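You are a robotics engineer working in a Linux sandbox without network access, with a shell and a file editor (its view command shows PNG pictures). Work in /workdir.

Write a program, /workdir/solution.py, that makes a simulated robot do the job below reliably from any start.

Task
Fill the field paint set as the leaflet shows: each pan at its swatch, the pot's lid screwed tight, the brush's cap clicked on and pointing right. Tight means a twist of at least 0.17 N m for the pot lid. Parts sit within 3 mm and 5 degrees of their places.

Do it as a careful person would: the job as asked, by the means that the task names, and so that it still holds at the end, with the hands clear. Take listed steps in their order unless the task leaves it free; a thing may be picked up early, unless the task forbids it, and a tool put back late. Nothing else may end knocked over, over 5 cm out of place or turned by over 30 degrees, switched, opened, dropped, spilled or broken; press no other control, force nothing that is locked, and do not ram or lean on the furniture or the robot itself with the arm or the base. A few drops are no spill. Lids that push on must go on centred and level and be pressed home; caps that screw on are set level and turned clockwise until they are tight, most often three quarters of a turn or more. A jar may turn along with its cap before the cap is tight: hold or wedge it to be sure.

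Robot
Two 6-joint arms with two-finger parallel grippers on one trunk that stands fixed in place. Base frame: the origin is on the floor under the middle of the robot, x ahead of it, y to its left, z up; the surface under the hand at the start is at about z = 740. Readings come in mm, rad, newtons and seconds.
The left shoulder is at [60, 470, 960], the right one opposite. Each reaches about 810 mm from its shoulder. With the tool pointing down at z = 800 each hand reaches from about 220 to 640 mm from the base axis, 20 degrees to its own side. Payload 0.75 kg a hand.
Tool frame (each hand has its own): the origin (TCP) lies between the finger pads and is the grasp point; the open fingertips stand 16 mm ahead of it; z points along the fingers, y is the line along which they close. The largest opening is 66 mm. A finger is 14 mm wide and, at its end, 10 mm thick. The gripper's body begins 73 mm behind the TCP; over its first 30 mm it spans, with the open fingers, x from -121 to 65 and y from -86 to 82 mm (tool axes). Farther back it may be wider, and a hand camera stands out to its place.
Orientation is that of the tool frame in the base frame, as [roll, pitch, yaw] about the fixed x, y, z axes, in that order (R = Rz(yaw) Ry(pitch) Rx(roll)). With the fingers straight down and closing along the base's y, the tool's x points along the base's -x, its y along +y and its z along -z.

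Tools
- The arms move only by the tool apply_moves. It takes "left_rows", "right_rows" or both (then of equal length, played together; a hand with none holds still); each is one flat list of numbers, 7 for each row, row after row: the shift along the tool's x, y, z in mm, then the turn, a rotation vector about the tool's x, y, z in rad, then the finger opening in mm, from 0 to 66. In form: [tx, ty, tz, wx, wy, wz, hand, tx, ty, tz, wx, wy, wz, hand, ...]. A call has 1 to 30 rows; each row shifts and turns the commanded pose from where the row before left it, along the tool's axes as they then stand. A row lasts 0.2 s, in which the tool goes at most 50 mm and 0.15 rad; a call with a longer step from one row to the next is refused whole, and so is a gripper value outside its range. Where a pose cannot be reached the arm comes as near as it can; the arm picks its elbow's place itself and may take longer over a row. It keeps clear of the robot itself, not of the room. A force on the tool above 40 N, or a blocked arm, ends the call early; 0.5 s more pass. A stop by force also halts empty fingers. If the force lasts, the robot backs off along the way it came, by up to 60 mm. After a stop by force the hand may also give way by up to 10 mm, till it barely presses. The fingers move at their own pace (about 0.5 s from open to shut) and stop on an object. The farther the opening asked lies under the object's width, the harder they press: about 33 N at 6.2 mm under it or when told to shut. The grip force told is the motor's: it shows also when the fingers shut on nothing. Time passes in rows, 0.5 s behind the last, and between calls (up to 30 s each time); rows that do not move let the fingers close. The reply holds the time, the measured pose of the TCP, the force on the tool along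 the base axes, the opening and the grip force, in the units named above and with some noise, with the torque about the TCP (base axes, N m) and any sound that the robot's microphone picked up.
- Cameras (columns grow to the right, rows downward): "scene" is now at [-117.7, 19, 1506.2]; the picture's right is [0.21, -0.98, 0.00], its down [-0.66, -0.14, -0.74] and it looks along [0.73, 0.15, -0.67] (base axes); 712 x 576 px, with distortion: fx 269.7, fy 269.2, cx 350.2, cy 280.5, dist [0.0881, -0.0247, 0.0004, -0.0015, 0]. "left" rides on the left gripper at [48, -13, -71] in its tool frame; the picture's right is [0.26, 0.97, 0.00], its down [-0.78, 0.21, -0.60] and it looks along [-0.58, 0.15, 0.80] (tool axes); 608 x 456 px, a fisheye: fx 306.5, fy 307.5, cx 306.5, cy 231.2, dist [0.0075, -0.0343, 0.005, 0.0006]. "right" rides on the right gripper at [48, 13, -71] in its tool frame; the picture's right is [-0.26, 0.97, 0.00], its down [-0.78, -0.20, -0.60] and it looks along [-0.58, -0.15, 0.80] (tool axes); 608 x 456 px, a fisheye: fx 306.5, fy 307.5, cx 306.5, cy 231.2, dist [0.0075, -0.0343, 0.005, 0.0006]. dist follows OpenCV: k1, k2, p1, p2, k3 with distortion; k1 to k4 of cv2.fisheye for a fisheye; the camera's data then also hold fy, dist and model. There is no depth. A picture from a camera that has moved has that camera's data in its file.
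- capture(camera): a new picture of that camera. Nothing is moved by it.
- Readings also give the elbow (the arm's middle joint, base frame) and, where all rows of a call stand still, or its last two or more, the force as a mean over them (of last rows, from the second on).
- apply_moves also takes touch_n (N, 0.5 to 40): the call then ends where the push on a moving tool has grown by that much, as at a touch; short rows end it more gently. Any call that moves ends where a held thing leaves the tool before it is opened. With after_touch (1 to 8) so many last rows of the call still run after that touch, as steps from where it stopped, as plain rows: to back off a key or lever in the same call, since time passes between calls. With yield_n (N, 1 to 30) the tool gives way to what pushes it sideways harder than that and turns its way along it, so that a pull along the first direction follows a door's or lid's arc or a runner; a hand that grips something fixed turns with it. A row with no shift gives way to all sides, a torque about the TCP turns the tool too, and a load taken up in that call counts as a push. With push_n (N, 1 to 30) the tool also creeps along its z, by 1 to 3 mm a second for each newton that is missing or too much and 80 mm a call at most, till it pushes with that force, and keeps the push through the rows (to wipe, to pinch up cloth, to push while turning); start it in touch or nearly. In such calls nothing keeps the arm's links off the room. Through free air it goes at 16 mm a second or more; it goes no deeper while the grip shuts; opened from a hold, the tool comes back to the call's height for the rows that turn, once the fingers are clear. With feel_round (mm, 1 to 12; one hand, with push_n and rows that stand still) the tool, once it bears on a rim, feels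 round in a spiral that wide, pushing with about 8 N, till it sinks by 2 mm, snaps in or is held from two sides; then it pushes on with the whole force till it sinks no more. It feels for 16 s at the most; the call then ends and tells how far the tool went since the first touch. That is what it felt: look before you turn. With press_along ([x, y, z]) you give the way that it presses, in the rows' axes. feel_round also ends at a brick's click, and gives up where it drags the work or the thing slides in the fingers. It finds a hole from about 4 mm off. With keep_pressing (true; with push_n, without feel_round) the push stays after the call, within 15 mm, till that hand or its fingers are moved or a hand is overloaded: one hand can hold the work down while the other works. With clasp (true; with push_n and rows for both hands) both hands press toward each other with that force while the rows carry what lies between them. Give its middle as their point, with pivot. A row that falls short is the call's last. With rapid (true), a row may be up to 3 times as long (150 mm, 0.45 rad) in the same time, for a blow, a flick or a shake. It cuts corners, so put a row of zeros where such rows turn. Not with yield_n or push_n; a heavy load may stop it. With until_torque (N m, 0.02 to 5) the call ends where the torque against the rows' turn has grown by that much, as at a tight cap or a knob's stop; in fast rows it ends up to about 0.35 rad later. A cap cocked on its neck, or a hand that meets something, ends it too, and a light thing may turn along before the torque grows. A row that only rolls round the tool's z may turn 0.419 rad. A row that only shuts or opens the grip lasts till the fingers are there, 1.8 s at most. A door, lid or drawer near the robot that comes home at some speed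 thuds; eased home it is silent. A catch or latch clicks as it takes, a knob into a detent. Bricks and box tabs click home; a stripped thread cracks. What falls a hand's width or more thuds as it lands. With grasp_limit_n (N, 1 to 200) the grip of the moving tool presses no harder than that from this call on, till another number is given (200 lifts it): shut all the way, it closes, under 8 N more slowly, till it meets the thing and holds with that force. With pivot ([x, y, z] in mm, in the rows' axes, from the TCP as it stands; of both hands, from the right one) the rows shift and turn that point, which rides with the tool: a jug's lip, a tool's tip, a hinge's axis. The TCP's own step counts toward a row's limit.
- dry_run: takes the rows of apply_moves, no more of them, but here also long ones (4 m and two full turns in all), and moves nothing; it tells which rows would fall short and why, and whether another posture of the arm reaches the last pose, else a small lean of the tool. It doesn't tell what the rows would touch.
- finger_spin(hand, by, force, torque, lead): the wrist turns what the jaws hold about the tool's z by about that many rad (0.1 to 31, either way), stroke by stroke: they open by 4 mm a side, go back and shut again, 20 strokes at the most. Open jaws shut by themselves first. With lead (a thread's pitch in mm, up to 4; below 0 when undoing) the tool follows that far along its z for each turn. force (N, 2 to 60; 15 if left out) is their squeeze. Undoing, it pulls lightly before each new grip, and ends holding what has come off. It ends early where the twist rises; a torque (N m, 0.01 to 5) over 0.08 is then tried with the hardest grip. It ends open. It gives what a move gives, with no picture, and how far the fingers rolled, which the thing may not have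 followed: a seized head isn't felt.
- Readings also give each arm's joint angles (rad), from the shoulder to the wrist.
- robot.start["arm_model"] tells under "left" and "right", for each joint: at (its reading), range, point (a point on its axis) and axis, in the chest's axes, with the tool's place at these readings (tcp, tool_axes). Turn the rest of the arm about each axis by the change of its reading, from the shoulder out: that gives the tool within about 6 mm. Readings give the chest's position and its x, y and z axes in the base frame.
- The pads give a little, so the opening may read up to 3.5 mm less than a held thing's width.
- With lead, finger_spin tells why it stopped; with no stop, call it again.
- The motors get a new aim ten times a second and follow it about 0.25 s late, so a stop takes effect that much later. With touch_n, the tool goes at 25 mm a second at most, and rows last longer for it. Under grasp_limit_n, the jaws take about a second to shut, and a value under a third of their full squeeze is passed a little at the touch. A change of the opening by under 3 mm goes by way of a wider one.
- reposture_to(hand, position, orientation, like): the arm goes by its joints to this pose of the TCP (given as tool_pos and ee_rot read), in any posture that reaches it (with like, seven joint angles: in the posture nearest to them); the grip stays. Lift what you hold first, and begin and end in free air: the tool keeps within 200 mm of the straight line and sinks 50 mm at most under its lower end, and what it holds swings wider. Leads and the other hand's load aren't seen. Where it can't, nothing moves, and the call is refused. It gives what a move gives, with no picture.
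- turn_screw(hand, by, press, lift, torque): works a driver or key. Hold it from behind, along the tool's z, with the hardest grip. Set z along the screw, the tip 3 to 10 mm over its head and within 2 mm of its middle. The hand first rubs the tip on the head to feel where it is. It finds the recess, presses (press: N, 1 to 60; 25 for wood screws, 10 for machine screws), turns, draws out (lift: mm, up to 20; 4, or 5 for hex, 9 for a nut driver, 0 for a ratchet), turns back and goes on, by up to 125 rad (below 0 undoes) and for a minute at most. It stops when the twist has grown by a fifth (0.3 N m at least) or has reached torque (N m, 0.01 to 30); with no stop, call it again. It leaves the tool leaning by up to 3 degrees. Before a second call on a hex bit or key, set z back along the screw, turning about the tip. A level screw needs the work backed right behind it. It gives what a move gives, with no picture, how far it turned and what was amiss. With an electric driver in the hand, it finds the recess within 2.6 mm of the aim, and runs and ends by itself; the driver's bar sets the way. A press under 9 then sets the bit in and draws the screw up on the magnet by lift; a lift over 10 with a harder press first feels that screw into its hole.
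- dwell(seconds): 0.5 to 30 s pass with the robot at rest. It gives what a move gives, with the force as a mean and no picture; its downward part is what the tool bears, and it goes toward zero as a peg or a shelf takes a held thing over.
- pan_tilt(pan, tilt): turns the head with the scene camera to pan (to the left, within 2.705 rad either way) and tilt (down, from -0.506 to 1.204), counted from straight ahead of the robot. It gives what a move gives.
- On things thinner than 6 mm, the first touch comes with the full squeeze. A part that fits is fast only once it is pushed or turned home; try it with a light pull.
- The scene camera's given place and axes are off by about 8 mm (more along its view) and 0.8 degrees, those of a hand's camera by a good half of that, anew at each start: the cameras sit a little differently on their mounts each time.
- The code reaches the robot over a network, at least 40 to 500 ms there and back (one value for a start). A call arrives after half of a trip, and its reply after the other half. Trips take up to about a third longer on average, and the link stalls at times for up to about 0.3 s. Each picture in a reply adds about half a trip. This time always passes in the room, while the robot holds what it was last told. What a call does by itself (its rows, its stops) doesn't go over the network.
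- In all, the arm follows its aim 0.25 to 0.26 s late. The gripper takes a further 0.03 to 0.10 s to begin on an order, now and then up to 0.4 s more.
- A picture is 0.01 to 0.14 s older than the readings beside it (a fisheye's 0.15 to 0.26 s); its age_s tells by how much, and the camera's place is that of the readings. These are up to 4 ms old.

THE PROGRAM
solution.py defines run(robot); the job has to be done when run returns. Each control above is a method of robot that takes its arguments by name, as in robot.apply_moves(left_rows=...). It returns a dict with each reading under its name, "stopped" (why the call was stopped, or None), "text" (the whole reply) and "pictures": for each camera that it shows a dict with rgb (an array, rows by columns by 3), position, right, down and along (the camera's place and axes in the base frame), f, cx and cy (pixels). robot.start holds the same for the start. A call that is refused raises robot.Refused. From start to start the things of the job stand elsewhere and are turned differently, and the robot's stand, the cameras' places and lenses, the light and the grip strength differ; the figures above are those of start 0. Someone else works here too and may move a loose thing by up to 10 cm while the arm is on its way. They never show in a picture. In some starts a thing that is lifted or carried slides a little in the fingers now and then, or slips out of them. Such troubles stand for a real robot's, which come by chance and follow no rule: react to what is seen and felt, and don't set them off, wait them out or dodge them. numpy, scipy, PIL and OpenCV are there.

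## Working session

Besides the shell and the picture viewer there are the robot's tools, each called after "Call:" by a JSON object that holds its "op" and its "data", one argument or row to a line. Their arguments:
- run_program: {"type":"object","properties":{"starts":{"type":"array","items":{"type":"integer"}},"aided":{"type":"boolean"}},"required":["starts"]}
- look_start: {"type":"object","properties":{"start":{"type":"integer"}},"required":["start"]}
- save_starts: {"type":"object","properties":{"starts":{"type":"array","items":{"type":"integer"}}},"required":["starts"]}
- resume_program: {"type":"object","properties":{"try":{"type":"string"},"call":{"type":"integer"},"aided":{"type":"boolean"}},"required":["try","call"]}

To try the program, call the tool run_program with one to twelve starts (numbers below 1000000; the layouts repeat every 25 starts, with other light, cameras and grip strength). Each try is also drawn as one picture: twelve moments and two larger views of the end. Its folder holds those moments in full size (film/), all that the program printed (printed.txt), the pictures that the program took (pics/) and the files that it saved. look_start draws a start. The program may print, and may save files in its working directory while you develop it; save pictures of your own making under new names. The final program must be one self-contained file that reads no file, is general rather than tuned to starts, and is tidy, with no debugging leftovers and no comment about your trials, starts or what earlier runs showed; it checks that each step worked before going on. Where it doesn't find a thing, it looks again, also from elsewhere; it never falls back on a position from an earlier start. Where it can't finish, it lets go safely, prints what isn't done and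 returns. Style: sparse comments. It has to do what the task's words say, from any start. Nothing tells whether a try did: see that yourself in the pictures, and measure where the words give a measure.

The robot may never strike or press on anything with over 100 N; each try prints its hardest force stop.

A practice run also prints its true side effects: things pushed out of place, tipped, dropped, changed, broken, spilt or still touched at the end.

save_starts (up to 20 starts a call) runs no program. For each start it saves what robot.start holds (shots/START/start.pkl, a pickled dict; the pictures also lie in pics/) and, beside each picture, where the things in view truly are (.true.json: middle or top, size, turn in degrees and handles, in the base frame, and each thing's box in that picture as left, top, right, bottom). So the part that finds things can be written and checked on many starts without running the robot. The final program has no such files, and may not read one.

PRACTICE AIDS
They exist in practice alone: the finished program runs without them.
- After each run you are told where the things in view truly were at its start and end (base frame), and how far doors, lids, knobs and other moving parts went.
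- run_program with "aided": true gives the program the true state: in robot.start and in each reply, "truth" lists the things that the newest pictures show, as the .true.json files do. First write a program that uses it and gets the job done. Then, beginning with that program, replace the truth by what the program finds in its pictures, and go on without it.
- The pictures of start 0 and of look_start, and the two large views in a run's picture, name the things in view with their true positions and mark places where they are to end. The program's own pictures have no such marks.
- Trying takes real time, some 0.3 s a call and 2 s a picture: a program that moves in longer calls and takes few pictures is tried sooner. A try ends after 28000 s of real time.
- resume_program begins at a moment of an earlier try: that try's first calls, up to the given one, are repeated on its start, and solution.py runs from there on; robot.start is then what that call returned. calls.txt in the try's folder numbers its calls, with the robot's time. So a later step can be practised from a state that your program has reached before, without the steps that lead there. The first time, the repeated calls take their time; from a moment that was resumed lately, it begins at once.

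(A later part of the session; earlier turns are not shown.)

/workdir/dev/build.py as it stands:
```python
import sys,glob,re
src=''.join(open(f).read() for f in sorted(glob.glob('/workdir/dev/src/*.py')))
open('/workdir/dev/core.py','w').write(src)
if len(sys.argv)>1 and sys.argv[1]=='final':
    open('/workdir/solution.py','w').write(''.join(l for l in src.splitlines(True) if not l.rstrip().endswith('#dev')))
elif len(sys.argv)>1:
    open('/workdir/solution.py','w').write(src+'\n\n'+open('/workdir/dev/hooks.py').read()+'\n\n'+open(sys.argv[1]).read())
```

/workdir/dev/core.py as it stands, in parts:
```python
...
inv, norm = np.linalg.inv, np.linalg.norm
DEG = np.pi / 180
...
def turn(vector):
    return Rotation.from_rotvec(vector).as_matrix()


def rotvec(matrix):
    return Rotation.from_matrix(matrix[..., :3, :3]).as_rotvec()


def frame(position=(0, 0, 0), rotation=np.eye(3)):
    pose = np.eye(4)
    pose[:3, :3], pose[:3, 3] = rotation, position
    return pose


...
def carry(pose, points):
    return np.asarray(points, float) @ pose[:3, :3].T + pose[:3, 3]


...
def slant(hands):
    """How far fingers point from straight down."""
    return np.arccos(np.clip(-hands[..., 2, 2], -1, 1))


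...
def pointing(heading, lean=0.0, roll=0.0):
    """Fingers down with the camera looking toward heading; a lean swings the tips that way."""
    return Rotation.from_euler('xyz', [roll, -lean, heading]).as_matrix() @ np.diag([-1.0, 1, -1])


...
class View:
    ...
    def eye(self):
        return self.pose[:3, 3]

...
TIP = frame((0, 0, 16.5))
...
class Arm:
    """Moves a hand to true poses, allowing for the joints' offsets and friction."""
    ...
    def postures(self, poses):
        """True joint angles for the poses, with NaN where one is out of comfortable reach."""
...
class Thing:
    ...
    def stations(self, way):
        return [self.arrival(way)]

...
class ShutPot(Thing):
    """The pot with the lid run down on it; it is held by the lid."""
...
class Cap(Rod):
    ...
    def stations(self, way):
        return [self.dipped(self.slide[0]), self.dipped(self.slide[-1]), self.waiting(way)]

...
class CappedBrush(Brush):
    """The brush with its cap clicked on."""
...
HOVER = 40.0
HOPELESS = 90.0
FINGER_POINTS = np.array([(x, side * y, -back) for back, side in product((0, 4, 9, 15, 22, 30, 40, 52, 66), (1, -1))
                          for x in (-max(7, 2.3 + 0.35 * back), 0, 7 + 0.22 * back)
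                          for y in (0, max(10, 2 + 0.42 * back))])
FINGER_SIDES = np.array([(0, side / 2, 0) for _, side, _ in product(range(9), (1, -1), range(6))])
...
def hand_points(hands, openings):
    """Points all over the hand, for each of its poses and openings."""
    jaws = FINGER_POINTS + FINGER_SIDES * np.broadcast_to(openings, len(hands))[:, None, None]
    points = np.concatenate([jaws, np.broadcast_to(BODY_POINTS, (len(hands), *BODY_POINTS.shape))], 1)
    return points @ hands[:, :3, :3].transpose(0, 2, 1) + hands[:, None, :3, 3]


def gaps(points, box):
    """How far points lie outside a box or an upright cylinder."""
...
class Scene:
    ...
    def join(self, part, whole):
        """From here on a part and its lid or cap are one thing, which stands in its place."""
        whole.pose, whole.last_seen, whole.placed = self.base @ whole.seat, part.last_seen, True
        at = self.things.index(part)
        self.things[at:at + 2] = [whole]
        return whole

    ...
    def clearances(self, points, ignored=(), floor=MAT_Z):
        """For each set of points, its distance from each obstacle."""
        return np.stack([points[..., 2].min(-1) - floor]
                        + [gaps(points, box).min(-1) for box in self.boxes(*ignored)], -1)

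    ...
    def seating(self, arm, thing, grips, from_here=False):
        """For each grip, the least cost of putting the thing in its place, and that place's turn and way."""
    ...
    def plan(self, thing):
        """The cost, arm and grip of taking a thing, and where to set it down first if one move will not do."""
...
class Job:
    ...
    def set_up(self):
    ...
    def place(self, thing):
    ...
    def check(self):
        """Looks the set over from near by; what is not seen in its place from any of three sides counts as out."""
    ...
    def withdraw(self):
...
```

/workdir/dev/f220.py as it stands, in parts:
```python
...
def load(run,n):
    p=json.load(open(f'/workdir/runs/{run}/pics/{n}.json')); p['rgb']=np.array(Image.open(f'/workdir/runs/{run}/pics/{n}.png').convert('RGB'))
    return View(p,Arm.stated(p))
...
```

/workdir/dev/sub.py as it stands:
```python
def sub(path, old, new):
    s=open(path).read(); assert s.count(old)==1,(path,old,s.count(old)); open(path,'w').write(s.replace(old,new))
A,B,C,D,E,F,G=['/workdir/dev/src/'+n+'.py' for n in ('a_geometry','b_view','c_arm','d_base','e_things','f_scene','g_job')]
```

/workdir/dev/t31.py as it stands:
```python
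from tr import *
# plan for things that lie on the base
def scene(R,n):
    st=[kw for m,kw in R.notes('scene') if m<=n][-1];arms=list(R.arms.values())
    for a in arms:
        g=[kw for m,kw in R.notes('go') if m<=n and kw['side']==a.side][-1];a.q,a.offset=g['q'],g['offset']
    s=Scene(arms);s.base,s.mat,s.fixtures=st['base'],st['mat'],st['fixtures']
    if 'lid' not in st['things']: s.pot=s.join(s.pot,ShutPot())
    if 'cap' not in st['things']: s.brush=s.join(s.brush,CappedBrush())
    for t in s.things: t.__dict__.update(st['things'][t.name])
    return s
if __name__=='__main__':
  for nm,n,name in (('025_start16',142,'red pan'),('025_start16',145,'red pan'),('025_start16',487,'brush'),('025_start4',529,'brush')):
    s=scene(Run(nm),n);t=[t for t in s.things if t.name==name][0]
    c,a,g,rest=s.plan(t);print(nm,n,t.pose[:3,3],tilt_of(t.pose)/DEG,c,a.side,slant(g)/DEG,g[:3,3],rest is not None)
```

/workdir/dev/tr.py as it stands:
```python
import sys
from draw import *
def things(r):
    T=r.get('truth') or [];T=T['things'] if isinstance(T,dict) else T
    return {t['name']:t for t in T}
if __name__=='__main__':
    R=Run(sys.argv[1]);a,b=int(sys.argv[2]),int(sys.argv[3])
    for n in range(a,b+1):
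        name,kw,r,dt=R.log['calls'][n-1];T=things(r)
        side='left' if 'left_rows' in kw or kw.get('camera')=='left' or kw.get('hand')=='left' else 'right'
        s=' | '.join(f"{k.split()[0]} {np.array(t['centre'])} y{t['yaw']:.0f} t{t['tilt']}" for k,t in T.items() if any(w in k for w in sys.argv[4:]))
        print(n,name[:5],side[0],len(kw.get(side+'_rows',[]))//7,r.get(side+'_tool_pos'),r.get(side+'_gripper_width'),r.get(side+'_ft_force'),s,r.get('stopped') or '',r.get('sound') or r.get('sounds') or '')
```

```bash
cd /workdir/dev; export OMP_NUM_THREADS=1 OPENBLAS_NUM_THREADS=1; cat w2.txt | cut -c1-200; cat > w3.py <<'EOF'
import glob,pickle,numpy as np
for f in sorted(glob.glob('/workdir/runs/02[5-9]*/log.pkl')+glob.glob('/workdir/runs/03*/log.pkl')):
    L=pickle.load(open(f,'rb'))
    out=[]
    for side in ('left','right'):
        Q=np.array([c[2][side+'_joint angles']+c[2][side+'_tool_pos'] for c in L['calls'] if side+'_joint angles' in c[2]])
        if len(Q): out.append(np.round(Q[Q[:,0].argmax()][[0,1,7,8,9]],2).tolist())
    if out and max(o[0] for o in out)>1.15: print(f.split('/')[3],out)
EOF
timeout 550 python3 w3.py
cat > x17.py <<'EOF'
@logged
def run(robot):
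    rng=np.random.default_rng(1); out=[]
    for side in ('left','right'):
        arm=Arm(robot,side); n=0
        while n<260:
            pose=frame((rng.uniform(180,380),rng.uniform(-260,60)*arm.outward,rng.uniform(760,900)),pointing(rng.uniform(-np.pi,np.pi),rng.uniform(0,0.6)))
            q=arm.postures(pose)[0]
            if np.isnan(q).any() or q[0]<1.05 or abs(q[5])>2.2: continue
            n+=1
            step=inv(arm.chain.pose(arm.q)@inv(TIP))@pose@inv(TIP)
            try: r=robot.robot.dry_run(**{side+'_rows':[*step[:3,3],*rotvec(step),66.0]})
            except robot.Refused as e: r={'text':'refused '+str(e)}
            out.append((side,pose,q,r['text']))
    _pickle.dump(out,open('dry.pkl','wb'))
    print(out[0][3]);print(out[1][3])
EOF
python3 build.py x17.py
```

```text
034_start220 78 left [265.8, -135.2, 790.2] [131.3, 183.3, 1052.4] [ 1.32  1.07  0.    0.76 -0.3   1.04 -0.18] {"the arm would meet the robot's body"} 5.0
035_start245 99 left [265.2, -136.2, 791.8] [131.7, 184.8, 1056.0] [ 1.32  1.07  0.    0.76 -0.31  1.04 -0.17] {"the arm would meet the robot's body"} 4.0
035_start245 144 left [264.1, -135.2, 793.3] [131.0, 188.8, 1054.2] [ 1.33  1.06  0.    0.78 -0.31  1.03 -0.16] {"the arm would meet the robot's body"} 4.0
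035_start245 224 left [264.8, -135.0, 790.3] [128.1, 187.2, 1052.2] [ 1.33  1.07  0.    0.76 -0.31  1.05 -0.17] {"the arm would meet the robot's body"} 5.0
Counter({("the arm would meet the robot's body",): 4, ("the arm can't take that pose from this posture",): 1})
025_start0 [[1.28, 1.01, 356.6, -65.5, 811.1], [1.21, 0.95, 358.4, 58.8, 811.2]]
025_start13 [[1.23, 0.89, 295.5, -54.0, 889.7], [1.23, 1.06, 361.7, 43.8, 801.5]]
025_start16 [[1.18, 0.54, 243.4, 23.3, 903.2], [1.07, 0.85, 364.1, -8.8, 891.0]]
025_start18 [[1.23, 1.04, 302.5, -151.1, 785.1], [1.11, 0.46, 333.9, -149.6, 788.6]]
025_start24 [[1.22, 1.07, 308.8, -152.8, 784.1], [1.13, 0.84, 344.2, 24.8, 892.6]]
025_start3 [[1.2, 1.08, 311.4, -155.0, 789.5], [1.08, 0.81, 358.3, -11.9, 891.9]]
025_start4 [[1.23, 0.65, 358.4, 59.7, 821.5], [1.13, 0.7, 302.3, -31.6, 791.8]]
025_start8 [[1.23, 0.83, 292.1, -46.3, 889.1], [1.22, 1.06, 367.3, 40.7, 806.4]]
026_start101 [[1.16, 1.03, 306.5, -146.8, 791.9], [1.1, 0.87, 352.2, 4.3, 889.9]]
026_start105 [[1.13, 1.07, 324.0, -82.6, 782.8], [1.16, 0.75, 307.7, 36.6, 867.2]]
026_start106 [[1.2, 1.04, 316.5, -147.2, 792.1], [1.12, 0.82, 342.3, 1.2, 891.7]]
026_start107 [[1.22, 1.02, 288.8, -148.1, 792.5], [1.14, 0.74, 323.9, -10.4, 893.0]]
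026_start109 [[1.23, 0.8, 293.8, -40.1, 889.9], [1.22, 1.02, 363.0, 29.7, 795.1]]
026_start110 [[1.2, 1.11, 320.4, -166.0, 780.4], [1.06, 0.74, 357.2, -30.3, 890.8]]
026_start111 [[1.22, 1.05, 309.7, -158.2, 791.4], [1.1, 0.82, 350.1, -5.1, 890.5]]
026_start112 [[1.24, 0.85, 288.9, -51.3, 902.1], [1.19, 1.06, 366.4, 31.2, 785.4]]
026_start114 [[1.21, 1.09, 292.0, -137.9, 783.9], [1.12, 0.81, 341.4, -3.1, 892.4]]
026_start115 [[1.2, 1.08, 312.9, -167.9, 788.5], [1.07, 0.7, 351.1, -35.7, 892.9]]
026_start117 [[1.23, 1.11, 312.1, -162.9, 795.9], [1.11, 0.76, 341.0, -14.1, 891.5]]
028_start100 [[1.13, 1.05, 304.2, -64.2, 786.3], [1.17, 0.94, 363.7, 60.5, 813.5]]
028_start103 [[1.2, 1.08, 309.5, -155.6, 793.4], [1.08, 0.81, 356.0, -10.5, 891.0]]
028_start104 [[1.21, 0.84, 303.7, -44.4, 886.3], [1.12, 0.73, 308.0, -25.8, 790.6]]
028_start108 [[1.23, 0.81, 290.2, -41.5, 892.9], [1.22, 1.08, 363.9, 40.6, 793.3]]
028_start113 [[1.25, 0.84, 287.0, -51.3, 896.4], [1.23, 1.06, 360.9, 46.8, 808.0]]
028_start116 [[1.2, 1.11, 319.7, -144.2, 777.1], [1.07, 0.84, 362.7, -10.3, 888.6]]
028_start118 [[1.25, 0.52, 220.4, 7.9, 899.9], [1.11, 0.42, 334.0, -149.1, 804.2]]
028_start119 [[1.22, 0.81, 299.0, -38.5, 885.2], [1.2, 1.04, 361.8, 36.9, 800.3]]
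028_start120 [[1.21, 1.04, 273.3, -118.4, 778.1], [1.21, 0.75, 290.9, 9.4, 892.0]]
028_start121 [[1.16, 0.87, 332.4, -34.3, 891.2], [1.08, 0.61, 335.7, -53.5, 891.5]]
028_start122 [[1.21, 1.07, 313.8, -152.0, 784.6], [1.09, 0.76, 347.3, -20.6, 891.6]]
028_start123 [[1.26, 1.03, 281.7, -179.4, 815.7], [1.11, 0.65, 328.3, -38.2, 890.8]]
034_start104 [[1.21, 0.84, 304.4, -44.1, 885.1], [1.08, 0.48, 316.1, -93.2, 891.4]]
034_start108 [[1.23, 0.8, 291.0, -41.8, 893.4], [1.14, 0.53, 298.4, -60.3, 891.7]]
034_start111 [[1.16, 1.04, 315.5, -157.2, 798.5], [1.1, 0.82, 349.7, -5.9, 890.8]]
034_start220 [[1.32, 1.07, 266.2, -135.1, 791.3], [1.21, 0.74, 291.4, 8.2, 890.3]]
034_start245 [[1.32, 1.07, 267.5, -133.5, 790.5], [1.21, 0.75, 292.7, 9.1, 891.7]]
035_start104 [[1.21, 0.85, 304.0, -43.8, 885.8], [1.07, 0.48, 318.2, -93.9, 891.0]]
035_start107 [[1.25, 0.97, 292.3, -157.3, 801.1], [1.14, 0.74, 324.6, -10.7, 891.3]]
035_start108 [[1.23, 0.8, 291.5, -42.6, 893.6], [1.14, 0.53, 297.1, -60.9, 890.6]]
035_start111 [[1.2, 1.0, 313.1, -158.0, 799.2], [1.1, 0.82, 351.0, -5.5, 891.6]]
035_start220 [[1.29, 1.09, 262.8, -133.6, 795.2], [1.21, 0.74, 291.0, 8.1, 889.4]]
035_start245 [[1.33, 1.03, 262.2, -134.6, 821.0], [1.21, 0.75, 292.2, 10.0, 892.6]]
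```

Call:
{"op": "run_program", "data": {
  "starts": [245],
  "aided": true
}}

```text
start 245: the program ran to its end; ended at 177 s after 520 calls; force stops 0; side effects: none; picture: runs/036_start245/film.png
truly, at the start (base frame, mm): paint set base middle [342.0, 22.0, 760.0], turned -89.0 degrees; yellow full pan middle [536.0, 50.0, 757.0], turned -80.0 degrees; orange full pan middle [461.0, -42.0, 757.0], turned -155.0 degrees; red full pan middle [536.0, 102.0, 757.0], turned -103.0 degrees; pink full pan middle [522.0, -120.0, 757.0], turned 63.0 degrees; purple full pan middle [454.0, 20.0, 757.0], turned 23.0 degrees; blue full pan middle [538.0, -54.0, 757.0], turned -103.0 degrees; teal full pan middle [471.0, 128.0, 757.0], turned -80.0 degrees; green full pan middle [537.0, -2.0, 757.0], turned -85.0 degrees; brown full pan middle [471.0, 76.0, 757.0], turned -85.0 degrees; mixing plate middle [417.0, 289.0, 758.0], turned 143.0 degrees; grey eraser middle [419.0, -265.0, 755.0], turned -26.0 degrees; water pot middle [323.0, -146.0, 771.0], turned 14.0 degrees; pocket brush middle [328.0, 181.0, 765.0], turned -89.0 degrees; pot lid middle [414.0, -141.0, 757.0], turned -83.0 degrees; brush cap middle [321.0, 246.0, 765.0], turned -89.0 degrees
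truly, at the end (base frame, mm): paint set base middle [342.0, 22.0, 760.0], turned -89.0 degrees; yellow full pan middle [536.0, 50.0, 757.0], turned -80.0 degrees; orange full pan middle [461.0, -42.0, 757.0], turned -155.0 degrees; red full pan middle [536.0, 102.0, 757.0], turned -103.0 degrees; pink full pan middle [522.0, -120.0, 757.0], turned 63.0 degrees; purple full pan middle [454.0, 20.0, 757.0], turned 23.0 degrees; blue full pan middle [538.0, -54.0, 757.0], turned -103.0 degrees; teal full pan middle [471.0, 128.0, 757.0], turned -80.0 degrees; green full pan middle [537.0, -2.0, 757.0], turned -85.0 degrees; brown full pan middle [471.0, 76.0, 757.0], turned -85.0 degrees; mixing plate middle [417.0, 289.0, 758.0], turned 143.0 degrees; grey eraser middle [419.0, -265.0, 755.0], turned -26.0 degrees; water pot middle [323.0, -146.0, 771.0], turned 14.0 degrees; pocket brush middle [328.0, 181.0, 765.0], turned -89.0 degrees; pot lid middle [414.0, -141.0, 757.0], turned -83.0 degrees; brush cap middle [321.0, 246.0, 765.0], turned -89.0 degrees
every row is in reach
every row is in reach
```

```bash
cd /workdir/dev; export OMP_NUM_THREADS=1 OPENBLAS_NUM_THREADS=1; cat > w4.py <<'EOF'
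import pickle,numpy as np,re,collections
np.set_printoptions(precision=2,suppress=True,linewidth=200)
D=pickle.load(open('/workdir/runs/036_start245/dry.pkl','rb'))
k=collections.Counter(re.sub(r'[\d.]+','#',d[3])[:110] for d in D)
for a,b in k.items(): print(b,a)
bad=np.array([list(d[2])+list(d[1][:3,3]) for d in D if 'body' in d[3]])
ok=np.array([list(d[2])+list(d[1][:3,3]) for d in D if 'every row' in d[3]])
print(len(bad),len(ok))
print(bad[np.argsort(bad[:,0])][:16])
for lo in np.arange(0.2,1.2,0.1):
    b=bad[(bad[:,1]>=lo)&(bad[:,1]<lo+.1)];o=ok[(ok[:,1]>=lo)&(ok[:,1]<lo+.1)]
    print('q1 %.1f'%lo,'min bad q0',b[:,0].min() if len(b) else None,'max ok q0',o[:,0].max() if len(o) else None,len(b),len(o))
EOF
python3 w4.py
```

```text
351 every row is in reach
35 left hand would fall short: row # (row #: the arm would meet the robot's body; short by # mm and # rad; no cle
19 left hand would fall short: row # (row #: the arm would meet the other arm; short by # mm and # rad; no clear 
3 left hand would fall short: row # (row #: joint # at its end (# is at the shoulder); short by # mm and # rad; 
26 left hand would fall short: row # (row #: the arm would meet the other arm; short by # mm and # rad; another p
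2 left hand would fall short: row # (row #: the arm would meet the robot's body; short by # mm and # rad; anothe
26 right hand would fall short: row # (row #: the arm would meet the other arm; short by # mm and # rad; no clear
18 right hand would fall short: row # (row #: the arm would meet the other arm; short by # mm and # rad; another 
36 right hand would fall short: row # (row #: the arm would meet the robot's body; short by # mm and # rad; no cl
4 right hand would fall short: row # (row #: joint # at its end (# is at the shoulder); short by # mm and # rad;
73 351
[[   1.11    0.6     1.58    0.47    0.89   -1.54  210.23   -1.35  802.54]
 [   1.11    0.92    1.15    0.66    1.1    -1.78  196.21  -75.72  770.79]
 [   1.12    0.87    1.1     0.53    1.38   -2.04  187.38  -34.65  804.21]
 [   1.15    0.59    1.72    0.35    0.89   -1.91  185.42   51.94  764.25]
 [   1.17    0.71    1.49    0.48    0.89   -1.59  188.33  -25.33  772.58]
 [   1.17    0.66    1.6     0.74    0.69   -1.51  180.81  -48.7   783.14]
 [   1.18    0.59    1.62    0.56    0.58   -1.06  207.74  -54.86  806.28]
 [   1.2     0.66    1.57    0.13    0.88   -1.36  210.34  -18.86  760.54]
 [   1.21    0.58    1.63    0.03    0.9    -0.72  219.67  -36.03  781.73]
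 [   1.22    0.61    1.7     0.59    0.44   -1.    194.41  -49.37  780.52]
 [   1.23    0.43    2.03   -0.59    0.35    0.99  248.08  -58.6   780.63]
 [   1.24    0.91    1.01    0.3     1.09   -1.19  195.42 -103.7   789.8 ]
 [   1.24    0.69    1.43    0.16    0.74   -0.47  215.57  -59.38  787.54]
 [   1.24    0.6     1.63    0.14    0.86   -1.21  187.86   20.88  772.82]
 [   1.25    0.85    1.08    0.28    1.04   -1.03  196.68 -101.74  800.85]
 [   1.25    0.54    1.79    0.09    0.73   -0.65  186.89   45.81  766.46]]
q1 0.2 min bad q0 None max ok q0 1.3760764350170016 0 7
q1 0.3 min bad q0 1.2567664588876037 max ok q0 1.4823558335226423 1 23
q1 0.4 min bad q0 1.2333405449474857 max ok q0 1.5011811565722577 3 59
q1 0.5 min bad q0 1.1081739420141417 max ok q0 1.453739915786285 14 56
q1 0.6 min bad q0 1.1670876324843957 max ok q0 1.5221239534005668 13 59
q1 0.7 min bad q0 1.1652218582511453 max ok q0 1.5087824068793243 12 56
q1 0.8 min bad q0 1.116291894621503 max ok q0 1.4698564649804955 15 45
q1 0.9 min bad q0 1.1143365593031846 max ok q0 1.5119221218047638 13 26
q1 1.0 min bad q0 1.3316798585236114 max ok q0 1.4626507411480563 2 15
q1 1.1 min bad q0 None max ok q0 1.1223671306778182 0 2
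```

```bash
cd /workdir/dev; export OMP_NUM_THREADS=1 OPENBLAS_NUM_THREADS=1; cat > w5.py <<'EOF'
from t31 import *
import pickle
R=Run('035_start245');D=pickle.load(open('/workdir/runs/036_start245/dry.pkl','rb'))
def joints(ch,q):
    pose=np.eye(4);P=[]
    for i,(ax,pt) in enumerate(zip(ch.axes,ch.points)):
        P.append(carry(pose,pt)); Rm=turn(ax*(q[i]-ch.rest[i])); pose=pose@frame(pt-Rm@pt,Rm)
    return np.array(P)
rows=[]
for side,pose,q,t in D:
    if not('body' in t or 'every row' in t): continue
    a=R.arms[side];P=joints(a.chain,q)*(1,a.outward,1)
    H=hand_points(pose[None],66)[0]*(1,a.outward,1)
    sh=max(map(float,re.findall(r'short by ([\d.]+) mm',t)),default=0) if 0 else 0
    import re
    sh=max(map(float,re.findall(r'short by ([\d.]+) mm',t)),default=0)
    rows.append((sh,*P[2],*P[4],*H[norm(H[:,:2],axis=1).argmin()],H[:,0].min(),q[0],*pose[:3,3]*(1,a.outward,1)))
rows=np.array(rows);np.set_printoptions(precision=0,suppress=True,linewidth=200)
rows[:,11]*=100
print('short | elbow | wrist | nearest hand point | min hand x | q0 | tip')
b=rows[rows[:,0]>0];print(b[np.argsort(-b[:,6+1])][:40])
o=rows[rows[:,0]==0]
print('ok, least hand x');print(o[np.argsort(o[:,10])][:6]);print('ok, least wrist x');print(o[np.argsort(o[:,4])][:6]);print('ok, least elbow r');print(o[np.argsort(norm(o[:,1:3],axis=1))][:10])
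pickle.dump(rows,open('dryrows.pkl','wb'))
EOF
sed -i '/if 0 else 0/d' w5.py; timeout 200 python3 w5.py
```

```text
short | elbow | wrist | nearest hand point | min hand x | q0 | tip
[[  12.  126.  190. 1064.  192.  -95.  999.  150.  -18.  901.  125.  134.  202.  -93.  783.]
 [  16.  105.  204. 1104.  149.  -51.  952.  150.  -25.  822.  150.  140.  264.  -48.  769.]
 [  10.  111.  233. 1146.  160.    4.  959.  146.  -19.  828.  146.  136.  259.  -29.  769.]
 [  63.  181.  224. 1095.  297.  -13.  951.  145.  -75.  929.  145.  111.  196.  -76.  771.]
 [  10.  130.  223. 1126.  201.  -28.  977.  144.  -33.  857.  144.  129.  228.  -11.  764.]
 [  22.  107.  270. 1187.  148.   97.  945.  144.    6.  850.  138.  134.  253.   57.  760.]
 [  19.  143.  218. 1113.  225.  -29.  964.  141.  -50.  865.  141.  125.  235. -103.  761.]
 [  11.  157.  275. 1175.  267.   55. 1003.  138.  -34.  949.  138.  111.  210.   -1.  803.]
 [  23.  139.  226. 1126.  223.  -37. 1008.  136.  -37.  910.  126.  126.  210. -120.  809.]
 [  22.  178.  229. 1107.  299.  -19.  989.  136.  -14.  961.  136.  112.  187.  -35.  804.]
 [   4.  119.  302. 1209.  182.  122.  977.  135.   48.  879.  135.  123.  248.   59.  781.]
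 [  48.  148.  211. 1098.  239.  -56.  996.  132.  -46.  880.  118.  124.  195. -104.  790.]
 [  22.  136.  245. 1153.  218.    4.  994.  132.   -7.  862.  130.  124.  216.  -59.  788.]
 [  16.  137.  269. 1177.  223.   44.  998.  131.   42.  869.  131.  121.  220.   36.  782.]
 [  28.  143.  269. 1175.  234.   47.  995.  129.  -16.  895.  129.  118.  208.  -55.  806.]
 [  35.  144.  219. 1113.  233.  -48. 1007.  125.  -54.  891.  125.  125.  197. -102.  801.]
 [   4.  130.  233. 1140.  210.  -38. 1037.  125.  -60.  940.  125.  128.  216.  -50.  822.]
 [  55.  106.  199. 1094.  152.  -72.  974.  125.  -76.  843.   89.  140.  202. -156.  781.]
 [  18.  133.  207. 1099.  210.  -73. 1027.  124.  -76.  928.  124.  130.  215. -103.  813.]
 [  24.  118.  192. 1073.  176.  -90.  986.  124.  -51.  870.  112.  137.  192.  -93.  771.]
 [  32.  122.  283. 1194.  186.   89.  974.  122.   31.  875.  122.  125.  223.   46.  766.]
 [  69.  105.  198. 1093.  150.  -73.  972.  122.  -76.  842.   86.  141.  199. -156.  779.]
 [   8.   93.  249. 1169.  125.   34.  963.  121.    9.  832.  121.  142.  234.   25.  776.]
 [  54.  151.  257. 1160.  241.   45.  968.  120.   16.  871.  120.  117.  181.  -49.  783.]
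 [  23.  130.  212. 1108.  205.  -64. 1016.  120.  -77.  916.  120.  131.  213. -120.  807.]
 [  30.  122.  251. 1165.  183.   32.  970.  119.  -27.  871.  119.  130.  229.  -37.  770.]
 [  38.  129.  216. 1115.  202.  -48.  992.  116.  -63.  894.  116.  130.  210.  -73.  778.]
 [   5.  125.  198. 1084.  192.  -84. 1009.  115. -130.  912.  115.  134.  218. -184.  819.]
 [  38.  124.  270. 1183.  198.   43. 1002.  114.   18.  870.  113.  126.  204.  -25.  797.]
 [  62.  155.  249. 1149.  251.   26.  973.  114.  -50.  920.  114.  117.  188.  -25.  773.]
 [  38.  111.  250. 1167.  167.    9.  998.  112.   17.  877.  109.  134.  196.  -12.  784.]
 [  58.  135.  263. 1172.  211.   55.  969.  112.  -18.  869.  112.  122.  194.  -49.  781.]
 [  38.  107.  243. 1160.  153.   17.  969.  111.   10.  842.  111.  137.  207.  -13.  761.]
 [  39.   84.  190. 1080.  107.  -89.  971.  111.  -92.  841.   78.  149.  200. -163.  791.]
 [  18.  108.  216. 1124.  160.  -63. 1027.  110.  -47.  907.  102.  139.  188.  -72.  812.]
 [  80.  128.  189. 1061.  197.  -91.  980.  110.  -65.  850.  102.  133.  195.  -94.  764.]
 [  39.  105.  223. 1135.  152.  -29.  980.  110.  -29.  854.  101.  139.  200.  -68.  773.]
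 [   4.  121.  255. 1168.  195.   -5. 1037.  109.    1.  904.  103.  129.  189.  -52.  826.]
 [  23.  100.  245. 1163.  141.   10.  981.  107.   -2.  853.  107.  140.  208.  -27.  779.]
 [  16.  105.  266. 1183.  157.   25. 1011.  107.   15.  892.  102.  136.  187.   31.  797.]]
ok, least hand x
[[   0.   73.  372. 1250.  103.  135. 1069.   59.   55.  974.   59.  144.  180.   44.  888.]
 [   0.   75.  301. 1214.   97.   56. 1041.   78.   34.  911.   78.  148.  188.   38.  846.]
 [   0.   88.  199. 1099.  119.  -98. 1068.  112.  -61.  940.   79.  147.  180. -139.  865.]
 [   0.   75.  278. 1197.   97.    4. 1076.   79.  -17.  946.   79.  149.  190.  -33.  885.]
 [   0.  101.  270. 1188.  156.   -3. 1076.   79.  -47.  978.   79.  137.  183.  -95.  882.]
 [   0.   71.  241. 1162.   85.  -49. 1084.   87.  -23.  954.   79.  152.  194.  -65.  898.]]
ok, least wrist x
[[   0.   71.  241. 1162.   85.  -49. 1084.   87.  -23.  954.   79.  152.  194.  -65.  898.]
 [   0.   73.  284. 1202.   92.   15. 1071.   92.   15.  940.   89.  150.  204.   30.  887.]
 [   0.   76.  220. 1135.   94.  -72. 1067.  100.  -46.  936.   94.  151.  210.  -87.  885.]
 [   0.   77.  189. 1080.   94. -110. 1067.  102.  -18.  973.   93.  151.  211.  -76.  888.]
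 [   0.   75.  278. 1197.   97.    4. 1076.   79.  -17.  946.   79.  149.  190.  -33.  885.]
 [   0.   75.  301. 1214.   97.   56. 1041.   78.   34.  911.   78.  148.  188.   38.  846.]]
ok, least elbow r
[[   0.   91.  182. 1059.  123. -114. 1021.   96.  -87.  893.   95.  146.  194. -115.  816.]
 [   0.   77.  189. 1080.   94. -110. 1067.  102.  -18.  973.   93.  151.  211.  -76.  888.]
 [   0.   98.  184. 1061.  136. -103.  982.  123.  -13.  888.  123.  144.  239.  -47.  801.]
 [   0.   98.  190. 1076.  139. -107. 1063.  110.  -85.  938.   88.  143.  184. -142.  854.]
 [   0.  103.  188. 1071.  147. -106. 1031.  125.  -21.  933.  121.  142.  228.  -67.  834.]
 [   0.  103.  190. 1075.  147. -102. 1022.  129.  -76.  893.  129.  142.  233. -102.  823.]
 [   0.   88.  199. 1099.  119.  -98. 1068.  112.  -61.  940.   79.  147.  180. -139.  865.]
 [   0.   87.  202. 1104.  115.  -70.  981.  108.  -45.  851.  108.  147.  222.  -52.  794.]
 [   0.   96.  201. 1101.  134.  -85. 1017.  137.  -59.  887.  137.  144.  252.  -82.  836.]
 [   0.  103.  200. 1097.  149.  -93. 1053.  115.  -85.  925.   80.  141.  187. -159.  851.]]
```

```bash
cd /workdir/dev; export OMP_NUM_THREADS=1 OPENBLAS_NUM_THREADS=1; cat > w6.py <<'EOF'
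from t31 import *
import pickle,re
R=Run('035_start245');D=pickle.load(open('/workdir/runs/036_start245/dry.pkl','rb'))
D=[d for d in D if 'body' in d[3] or 'every row' in d[3]]
P=np.array([d[1] for d in D]);bad=np.array(['body' in d[3] for d in D])
sh=np.array([max(map(float,re.findall(r'short by ([\d.]+) mm',d[3])),default=0) for d in D])
a=R.arms['left']
ex=[]
for n in (99,108,116,105,262,98):
    r=R.log['calls'][n-1][2]; ex.append(frame(r['left_tool_pos'],Rotation.from_euler('xyz',r['left_ee_rot']).as_matrix())@TIP)
ex=np.array(ex)
H=hand_points(P,66);HE=hand_points(ex,11)
best=[]
for rnd in (False,True):
  for X in range(100,240,5):
    for Z in range(760,960,5):
        box=(frame((0,0,Z-500)),np.array([2*X,2*X if rnd else 600,1000.]),rnd)
        g=gaps(H,box).min(1)
        for m in (0,10,20,30,40):
            best.append((((g<m)!=bad).sum(),rnd,X,Z,m))
best.sort()
for b in best[:8]:
    _,rnd,X,Z,m=b;box=(frame((0,0,Z-500)),np.array([2*X,2*X if rnd else 600,1000.]),rnd);g=gaps(H,box).min(1)
    print(b,'max gap of bad',g[bad].max().round(),'min gap of ok',g[~bad].min().round(),'cases',gaps(HE,box).min(1).round())
i=HE[0][:,0].argsort()[:8];print(HE[0][i].round())
EOF
timeout 400 python3 w6.py
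```

```text
(np.int64(5), False, 150, 800, 30) max gap of bad 33.0 min gap of ok 25.0 cases [26. 26. 25. 20. 33. 28.]
(np.int64(5), False, 160, 805, 20) max gap of bad 24.0 min gap of ok 14.0 cases [18. 17. 17. 11. 23. 20.]
(np.int64(6), False, 145, 790, 40) max gap of bad 43.0 min gap of ok 33.0 cases [38. 37. 36. 31. 44. 40.]
(np.int64(7), False, 140, 795, 40) max gap of bad 43.0 min gap of ok 32.0 cases [36. 36. 35. 30. 44. 38.]
(np.int64(7), False, 145, 785, 40) max gap of bad 47.0 min gap of ok 36.0 cases [42. 41. 41. 35. 48. 44.]
(np.int64(7), False, 150, 785, 40) max gap of bad 45.0 min gap of ok 32.0 cases [40. 39. 39. 33. 46. 42.]
(np.int64(7), False, 150, 795, 30) max gap of bad 36.0 min gap of ok 26.0 cases [31. 30. 30. 24. 37. 33.]
(np.int64(7), False, 155, 795, 30) max gap of bad 34.0 min gap of ok 22.0 cases [29. 28. 28. 22. 35. 31.]
[[ 149. -141.  864.]
 [ 153.  -90.  854.]
 [ 160. -148.  833.]
 [ 163.  -97.  823.]
 [ 176. -141.  874.]
 [ 180.  -90.  864.]
 [ 186. -227.  935.]
 [ 187. -148.  843.]]
```

```bash
cd /workdir/dev; export OMP_NUM_THREADS=1 OPENBLAS_NUM_THREADS=1; cat > w7.py <<'EOF'
from t31 import *
import pickle,re
box=(frame((0,0,305)),np.array([320,600,1000.]),False)
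for f in sorted(glob.glob('/workdir/runs/02[5-9]*/log.pkl')+glob.glob('/workdir/runs/03[45]*/log.pkl')):
    L=pickle.load(open(f,'rb'));out=[]
    for side in ('left','right'):
        C=[(n+1,c[2]) for n,c in enumerate(L['calls']) if side+'_tool_pos' in c[2]]
        if not C: continue
        P=np.array([frame(r[side+'_tool_pos'],Rotation.from_euler('xyz',r[side+'_ee_rot']).as_matrix())@TIP for n,r in C])
        g=gaps(hand_points(P,30),box).min(1);out.append((side,C[g.argmin()][0],int(g.min()),P[g.argmin()][:3,3].round()))
    if out and min(o[2] for o in out)<45: print(f.split('/')[3],*[o for o in out if o[2]<45])
EOF
timeout 550 python3 w7.py; grep -n "class Rod" -A48 src/e_things.py
```

```text
025_start18 ('left', 466, 43, array([ 307., -158.,  771.]))
026_start107 ('left', 442, 39, array([ 291., -157.,  770.]))
028_start116 ('right', 288, 37, array([ 282., -222.,  755.]))
028_start120 ('left', 432, 37, array([273., -93., 762.]))
028_start123 ('left', 438, 20, array([ 284., -187.,  760.]))
034_start220 ('left', 78, 17, array([ 271., -139.,  775.]))
034_start245 ('left', 80, 17, array([ 273., -135.,  775.])) ('right', 124, 41, array([ 269., -137.,  775.]))
035_start107 ('left', 131, 34, array([ 296., -163.,  780.]))
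035_start220 ('left', 113, 24, array([ 268., -138.,  768.])) ('right', 179, 41, array([ 263., -107.,  771.]))
035_start245 ('left', 238, 10, array([ 269., -135.,  769.]))
416:class Rod(Thing):
417-    period, flat_top = 2 * np.pi, False
418-    floors = (MAT_Z + 8, MAT_Z, TABLE_Z, BASE_Z - DEPTH, BASE_Z)
419-    let_go, leeway = 4.0, (2, 0.4, 0.25, 0.02, 0.02, 0.02)
420-    turns = np.array([frame(rotation=turn((roll * DEG, 0, 0))) for roll in (0, -8, 8, -16, 16)])
421-
422-    def grips(self):
423-        return np.array([frame((x, 0, 6.5 * abs(np.sin(lean)) - 3), pointing(heading, lean))
424-                         for x, heading, lean in product(self.holds, (0, np.pi), self.leans)])
425-
426-    def ways(self, scene):
427-        return WAYS[:1]
428-
429-    @staticmethod
430-    def tube_edges(solid, eye, change):
431-        """The ends count thrice, as they tell how far off it is."""
432-        edges = outline(solid, eye, 0, change, step=1.8)
433-        return np.repeat(edges, 1 + 2 * (np.abs(edges[:, 3]) < 0.7), 0)
434-
435-
436-class Brush(Rod):
437-    """Its pose is that of the handle's middle, with x toward the bristles."""
438-    name, size, likeness = 'brush', np.array([70.0, 12.0, 12.0]), 2 * np.pi
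439-    seat, holds, tint = flat(GROOVE_END + 35, GROOVE_Y, 6 - DEPTH), (0, 7, 13), (0.5, 0, -0.5)
440-    handle = drum((-35, 4.1), (-33.3, 5.7), (34.4, 5.7), (35, 5.1), axis=0)
441-    head = drum((36, 4), (48, 4), (62, 2.75), (68, 2.75), (81, 0.8), axis=0)
442-    solid = np.vstack([handle, head])
443-
444-    def arrival(self, way):
445-        return shifted(self.seat, (4, 0, 7))
446-
447-    def outcomes(self):
448-        return [frame((x, 0, 0)) for x in np.arange(-5, 11, 2.5)]
449-
450-    def fits_in(self, off):
451-        return -3.5 < off[0, 3] < 9 and abs(off[1, 3]) < 2.2 and off[2, 3] < 1.5 and tilt_of(off) < 5 * DEG
452-
453-    def edges(self, eye):
454-        handle, head = self.tube_edges(self.handle, eye, self.tint), outline(self.head, eye)
455-        behind_head = (handle[:, 0] > 34) & (eye[0] > 45)
456-        return np.vstack([handle[~behind_head], head[(head[:, 0] > 42) & (head[:, 0] < 70)]])
457-
458-    @staticmethod
459-    def feature(plan):
460-        return np.clip(plan[..., 2] - plan[..., 0], 0.15, 0.5)
461-
462-    @staticmethod
463-    def pattern(x, y):
464-        return contrast((abs(x) < 35) & (abs(y) < 5.5), (abs(x) < 41) & (abs(y) < 12))
```

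```bash
cd /workdir/dev; export OMP_NUM_THREADS=1 OPENBLAS_NUM_THREADS=1; cat > ed4.py <<'EOF'
from sub import *
sub(F, """HOPELESS = 90.0
""", """HOPELESS = 90.0
# The robot's own stand, and how far the arms' controller keeps the hands from it.
STAND, STAND_MARGIN = (frame((0, 0, 402)), np.array([320, 600, 804]), False), 26.0
""")
sub(F, """        return np.stack([points[..., 2].min(-1) - floor]
""", """        return np.stack([points[..., 2].min(-1) - floor, gaps(points, STAND).min(-1) - STAND_MARGIN]
""")
EOF
python3 ed4.py; python3 build.py; cat > w8.py <<'EOF'
from t31 import *
import core
for f in sorted(glob.glob('/workdir/runs/02[568]*/log.txt')):
    nm=f.split('/')[3]
    R=Run(nm);out=[]
    for name in ('pot','brush','cap'):
        ns=[int(l.split()[0]) for l in open(f) if l.split()[2:4]==['plan',name]]
        if not ns: continue
        n=ns[0]
        try: s=scene(R,n+1)
        except Exception as e: continue
        t=[t for t in s.things if t.name==name][0]
        if t.pose is None or t.held is not None: continue
        res=[]
        for m in (-100,26):
            core.STAND_MARGIN=m
            c,a,g,rest=s.plan(t);res.append('%.1f%s%s'%(c,a.side[0],'' if rest is None else '+'))
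        out.append(name+' '+'>'.join(res))
    print(nm,*out,sep=' | ',flush=True)
EOF
timeout 570 python3 w8.py
```

```text
025_start0 | pot 2.7r>2.7r | brush 1.1l>1.1l | cap 10.3l+>10.3l+
025_start13 | pot 2.5r>2.5r | brush 3.9l>3.9l | cap 14.3l+>14.3l+
025_start16 | pot 2.5r>2.5r | brush 3.6l>3.6l
025_start18 | pot 2.5r>2.5r | brush 3.5l>3.5l | cap 13.1l+>13.1l+
025_start24 | pot 2.6r>2.6r | brush 3.3l>3.3l | cap 16.8l+>16.8l+
025_start3 | pot 2.6r>2.6r | brush 3.5l>3.5l | cap 16.2l+>16.2l+
025_start4 | pot 0.3r>0.3r | brush 11.6l>11.6l | cap 11.4l+>11.4l+
025_start8 | pot 2.6r>2.6r | brush 3.9l>3.9l | cap 14.8l+>14.8l+
026_start101 | pot 2.6r>2.6r | brush 3.4l>3.4l | cap 11.9l+>11.9l+
026_start102 | pot 2.5r>2.5r | brush 4.6l>4.6l | cap 16.3l+>16.3l+
026_start105 | pot 2.6r>2.6r | brush 3.3l>3.3l | cap 10.9l+>10.9l+
026_start106 | pot 2.6r>2.6r | brush 3.4l>3.4l | cap 13.0l+>13.0l+
026_start107 | pot 2.6r>2.6r | brush 3.5l>3.5l | cap 12.1l+>12.1l+
026_start109 | pot 2.5r>2.5r | brush 4.4l>4.4l | cap 14.0l+>14.0l+
026_start110 | pot 2.5r>2.5r | brush 3.8l>3.8l | cap 20.4l>20.4l
026_start111 | pot 2.6r>2.6r | brush 3.5l>3.5l | cap 13.0l+>13.0l+
026_start112 | pot 2.6r>2.6r | brush 3.8l>3.8l | cap 15.1l+>15.1l+
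026_start114 | pot 2.5r>2.5r | brush 3.5l>3.5l | cap 12.1l+>12.1l+
026_start115 | pot 2.6r>2.6r | brush 3.8l>3.8l | cap 16.0l>16.0l
026_start117 | pot 2.6r>2.6r | brush 3.4l>3.4l | cap 16.6l+>16.6l+
028_start100 | pot 2.7r>2.7r | brush 0.9l>0.9l | cap 10.3l+>10.3l+
028_start103 | pot 2.6r>2.6r | brush 3.5l>3.5l | cap 15.9l+>15.9l+
028_start104 | pot 2.5r>2.5r | brush 11.4l>11.4l | cap 11.3l+>11.3l+
028_start108 | pot 2.6r>2.6r | brush 3.8l>3.8l | cap 14.7l+>14.7l+
028_start113 | pot 2.5r>2.5r | brush 3.9l>3.9l | cap 14.3l+>14.3l+
028_start116 | pot 2.5r>2.5r | brush 3.5l>3.5l | cap 15.7l+>15.7l+
028_start118 | pot 2.5r>2.5r | brush 3.5l>3.5l | cap 13.1l+>13.1l+
028_start119 | pot 2.6r>2.6r | brush 3.7l>3.7l | cap 16.8l+>16.8l+
028_start120 | pot 2.7r>2.7r | brush 3.4l>3.4l | cap 11.0l+>11.1l+
028_start121 | pot 2.5r>2.5r | brush 3.9l>3.9l | cap 18.5l+>18.5l+
028_start122 | pot 2.6r>2.6r | brush 3.5l>3.5l | cap 16.6l+>16.6l+
028_start123 | pot 2.5r>2.5r | brush 3.8l>3.8l | cap 17.8l+>17.8l+
```

```bash
cd /workdir/dev; export OMP_NUM_THREADS=1 OPENBLAS_NUM_THREADS=1; cat > w9.py <<'EOF'
from t31 import *
import core
for nm,n in (('035_start245',73),('035_start245',89),('035_start220',101),('035_start107',118),('028_start123',425)):
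    R=Run(nm);s=scene(R,n);t=s.cap
    if t.held is not None or t.pose is None: print(nm,'held');continue
    for m in (-100,26):
        core.STAND_MARGIN=m
        c,a,g,rest=s.plan(t)
        line=[nm,m,round(c,1),a.side,round(slant(g)/DEG),rest is not None]
        if rest is None:
            cs,ch=s.seating(a,t,g[None]);hand=s.base@t.stations(0)[0]@ch[0][0]@g
            line+=[cs,rotvec(ch[0][0])/DEG,'gap',gaps(hand_points(hand[None],16),STAND).min().round()]
        print(*line)
EOF
timeout 570 python3 w9.py
cat > x18.py <<'EOF'
_seek=Job.seek
def seek(self,thing,n=[0]):
    n[0]+=1
    if n[0]>6: raise RuntimeError('too many seeks')
    _seek(self,thing)
Job.seek=seek
@logged
def run(robot):
    job=Job(robot); s=job.scene
    job.set_up()
    job.place(s.pot)
    s.fixtures.append((s.base@ShutPot().seat@frame((0,0,1)),np.array([44.5,44.5,42]),True))
    if job.place(s.brush) and job.place(s.cap):
        s.brush=s.join(s.brush,CappedBrush()); job.check(); print('ok',s.brush.done)
    job.withdraw()
EOF
python3 build.py x18.py
```

```text
035_start245 -100 14.1 left 0 True
035_start245 26 15.8 left 0 True
035_start245 -100 3.4 left 8 False [2.96] [16.  0.  0.] gap 19.0
035_start245 26 6.7 left 16 False [4.07] [8. 0. 0.] gap 31.0
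035_start220 -100 3.4 left 8 False [2.96] [16.  0.  0.] gap 17.0
035_start220 26 8.4 left 16 False [5.74] [8. 0. 0.] gap 29.0
035_start107 -100 8.9 left 24 False [7.12] [16.  0.  0.] gap 40.0
035_start107 26 9.0 left 24 False [7.13] [16.  0.  0.] gap 40.0
028_start123 -100 19.4 left 0 True
028_start123 26 19.4 left 0 True
```

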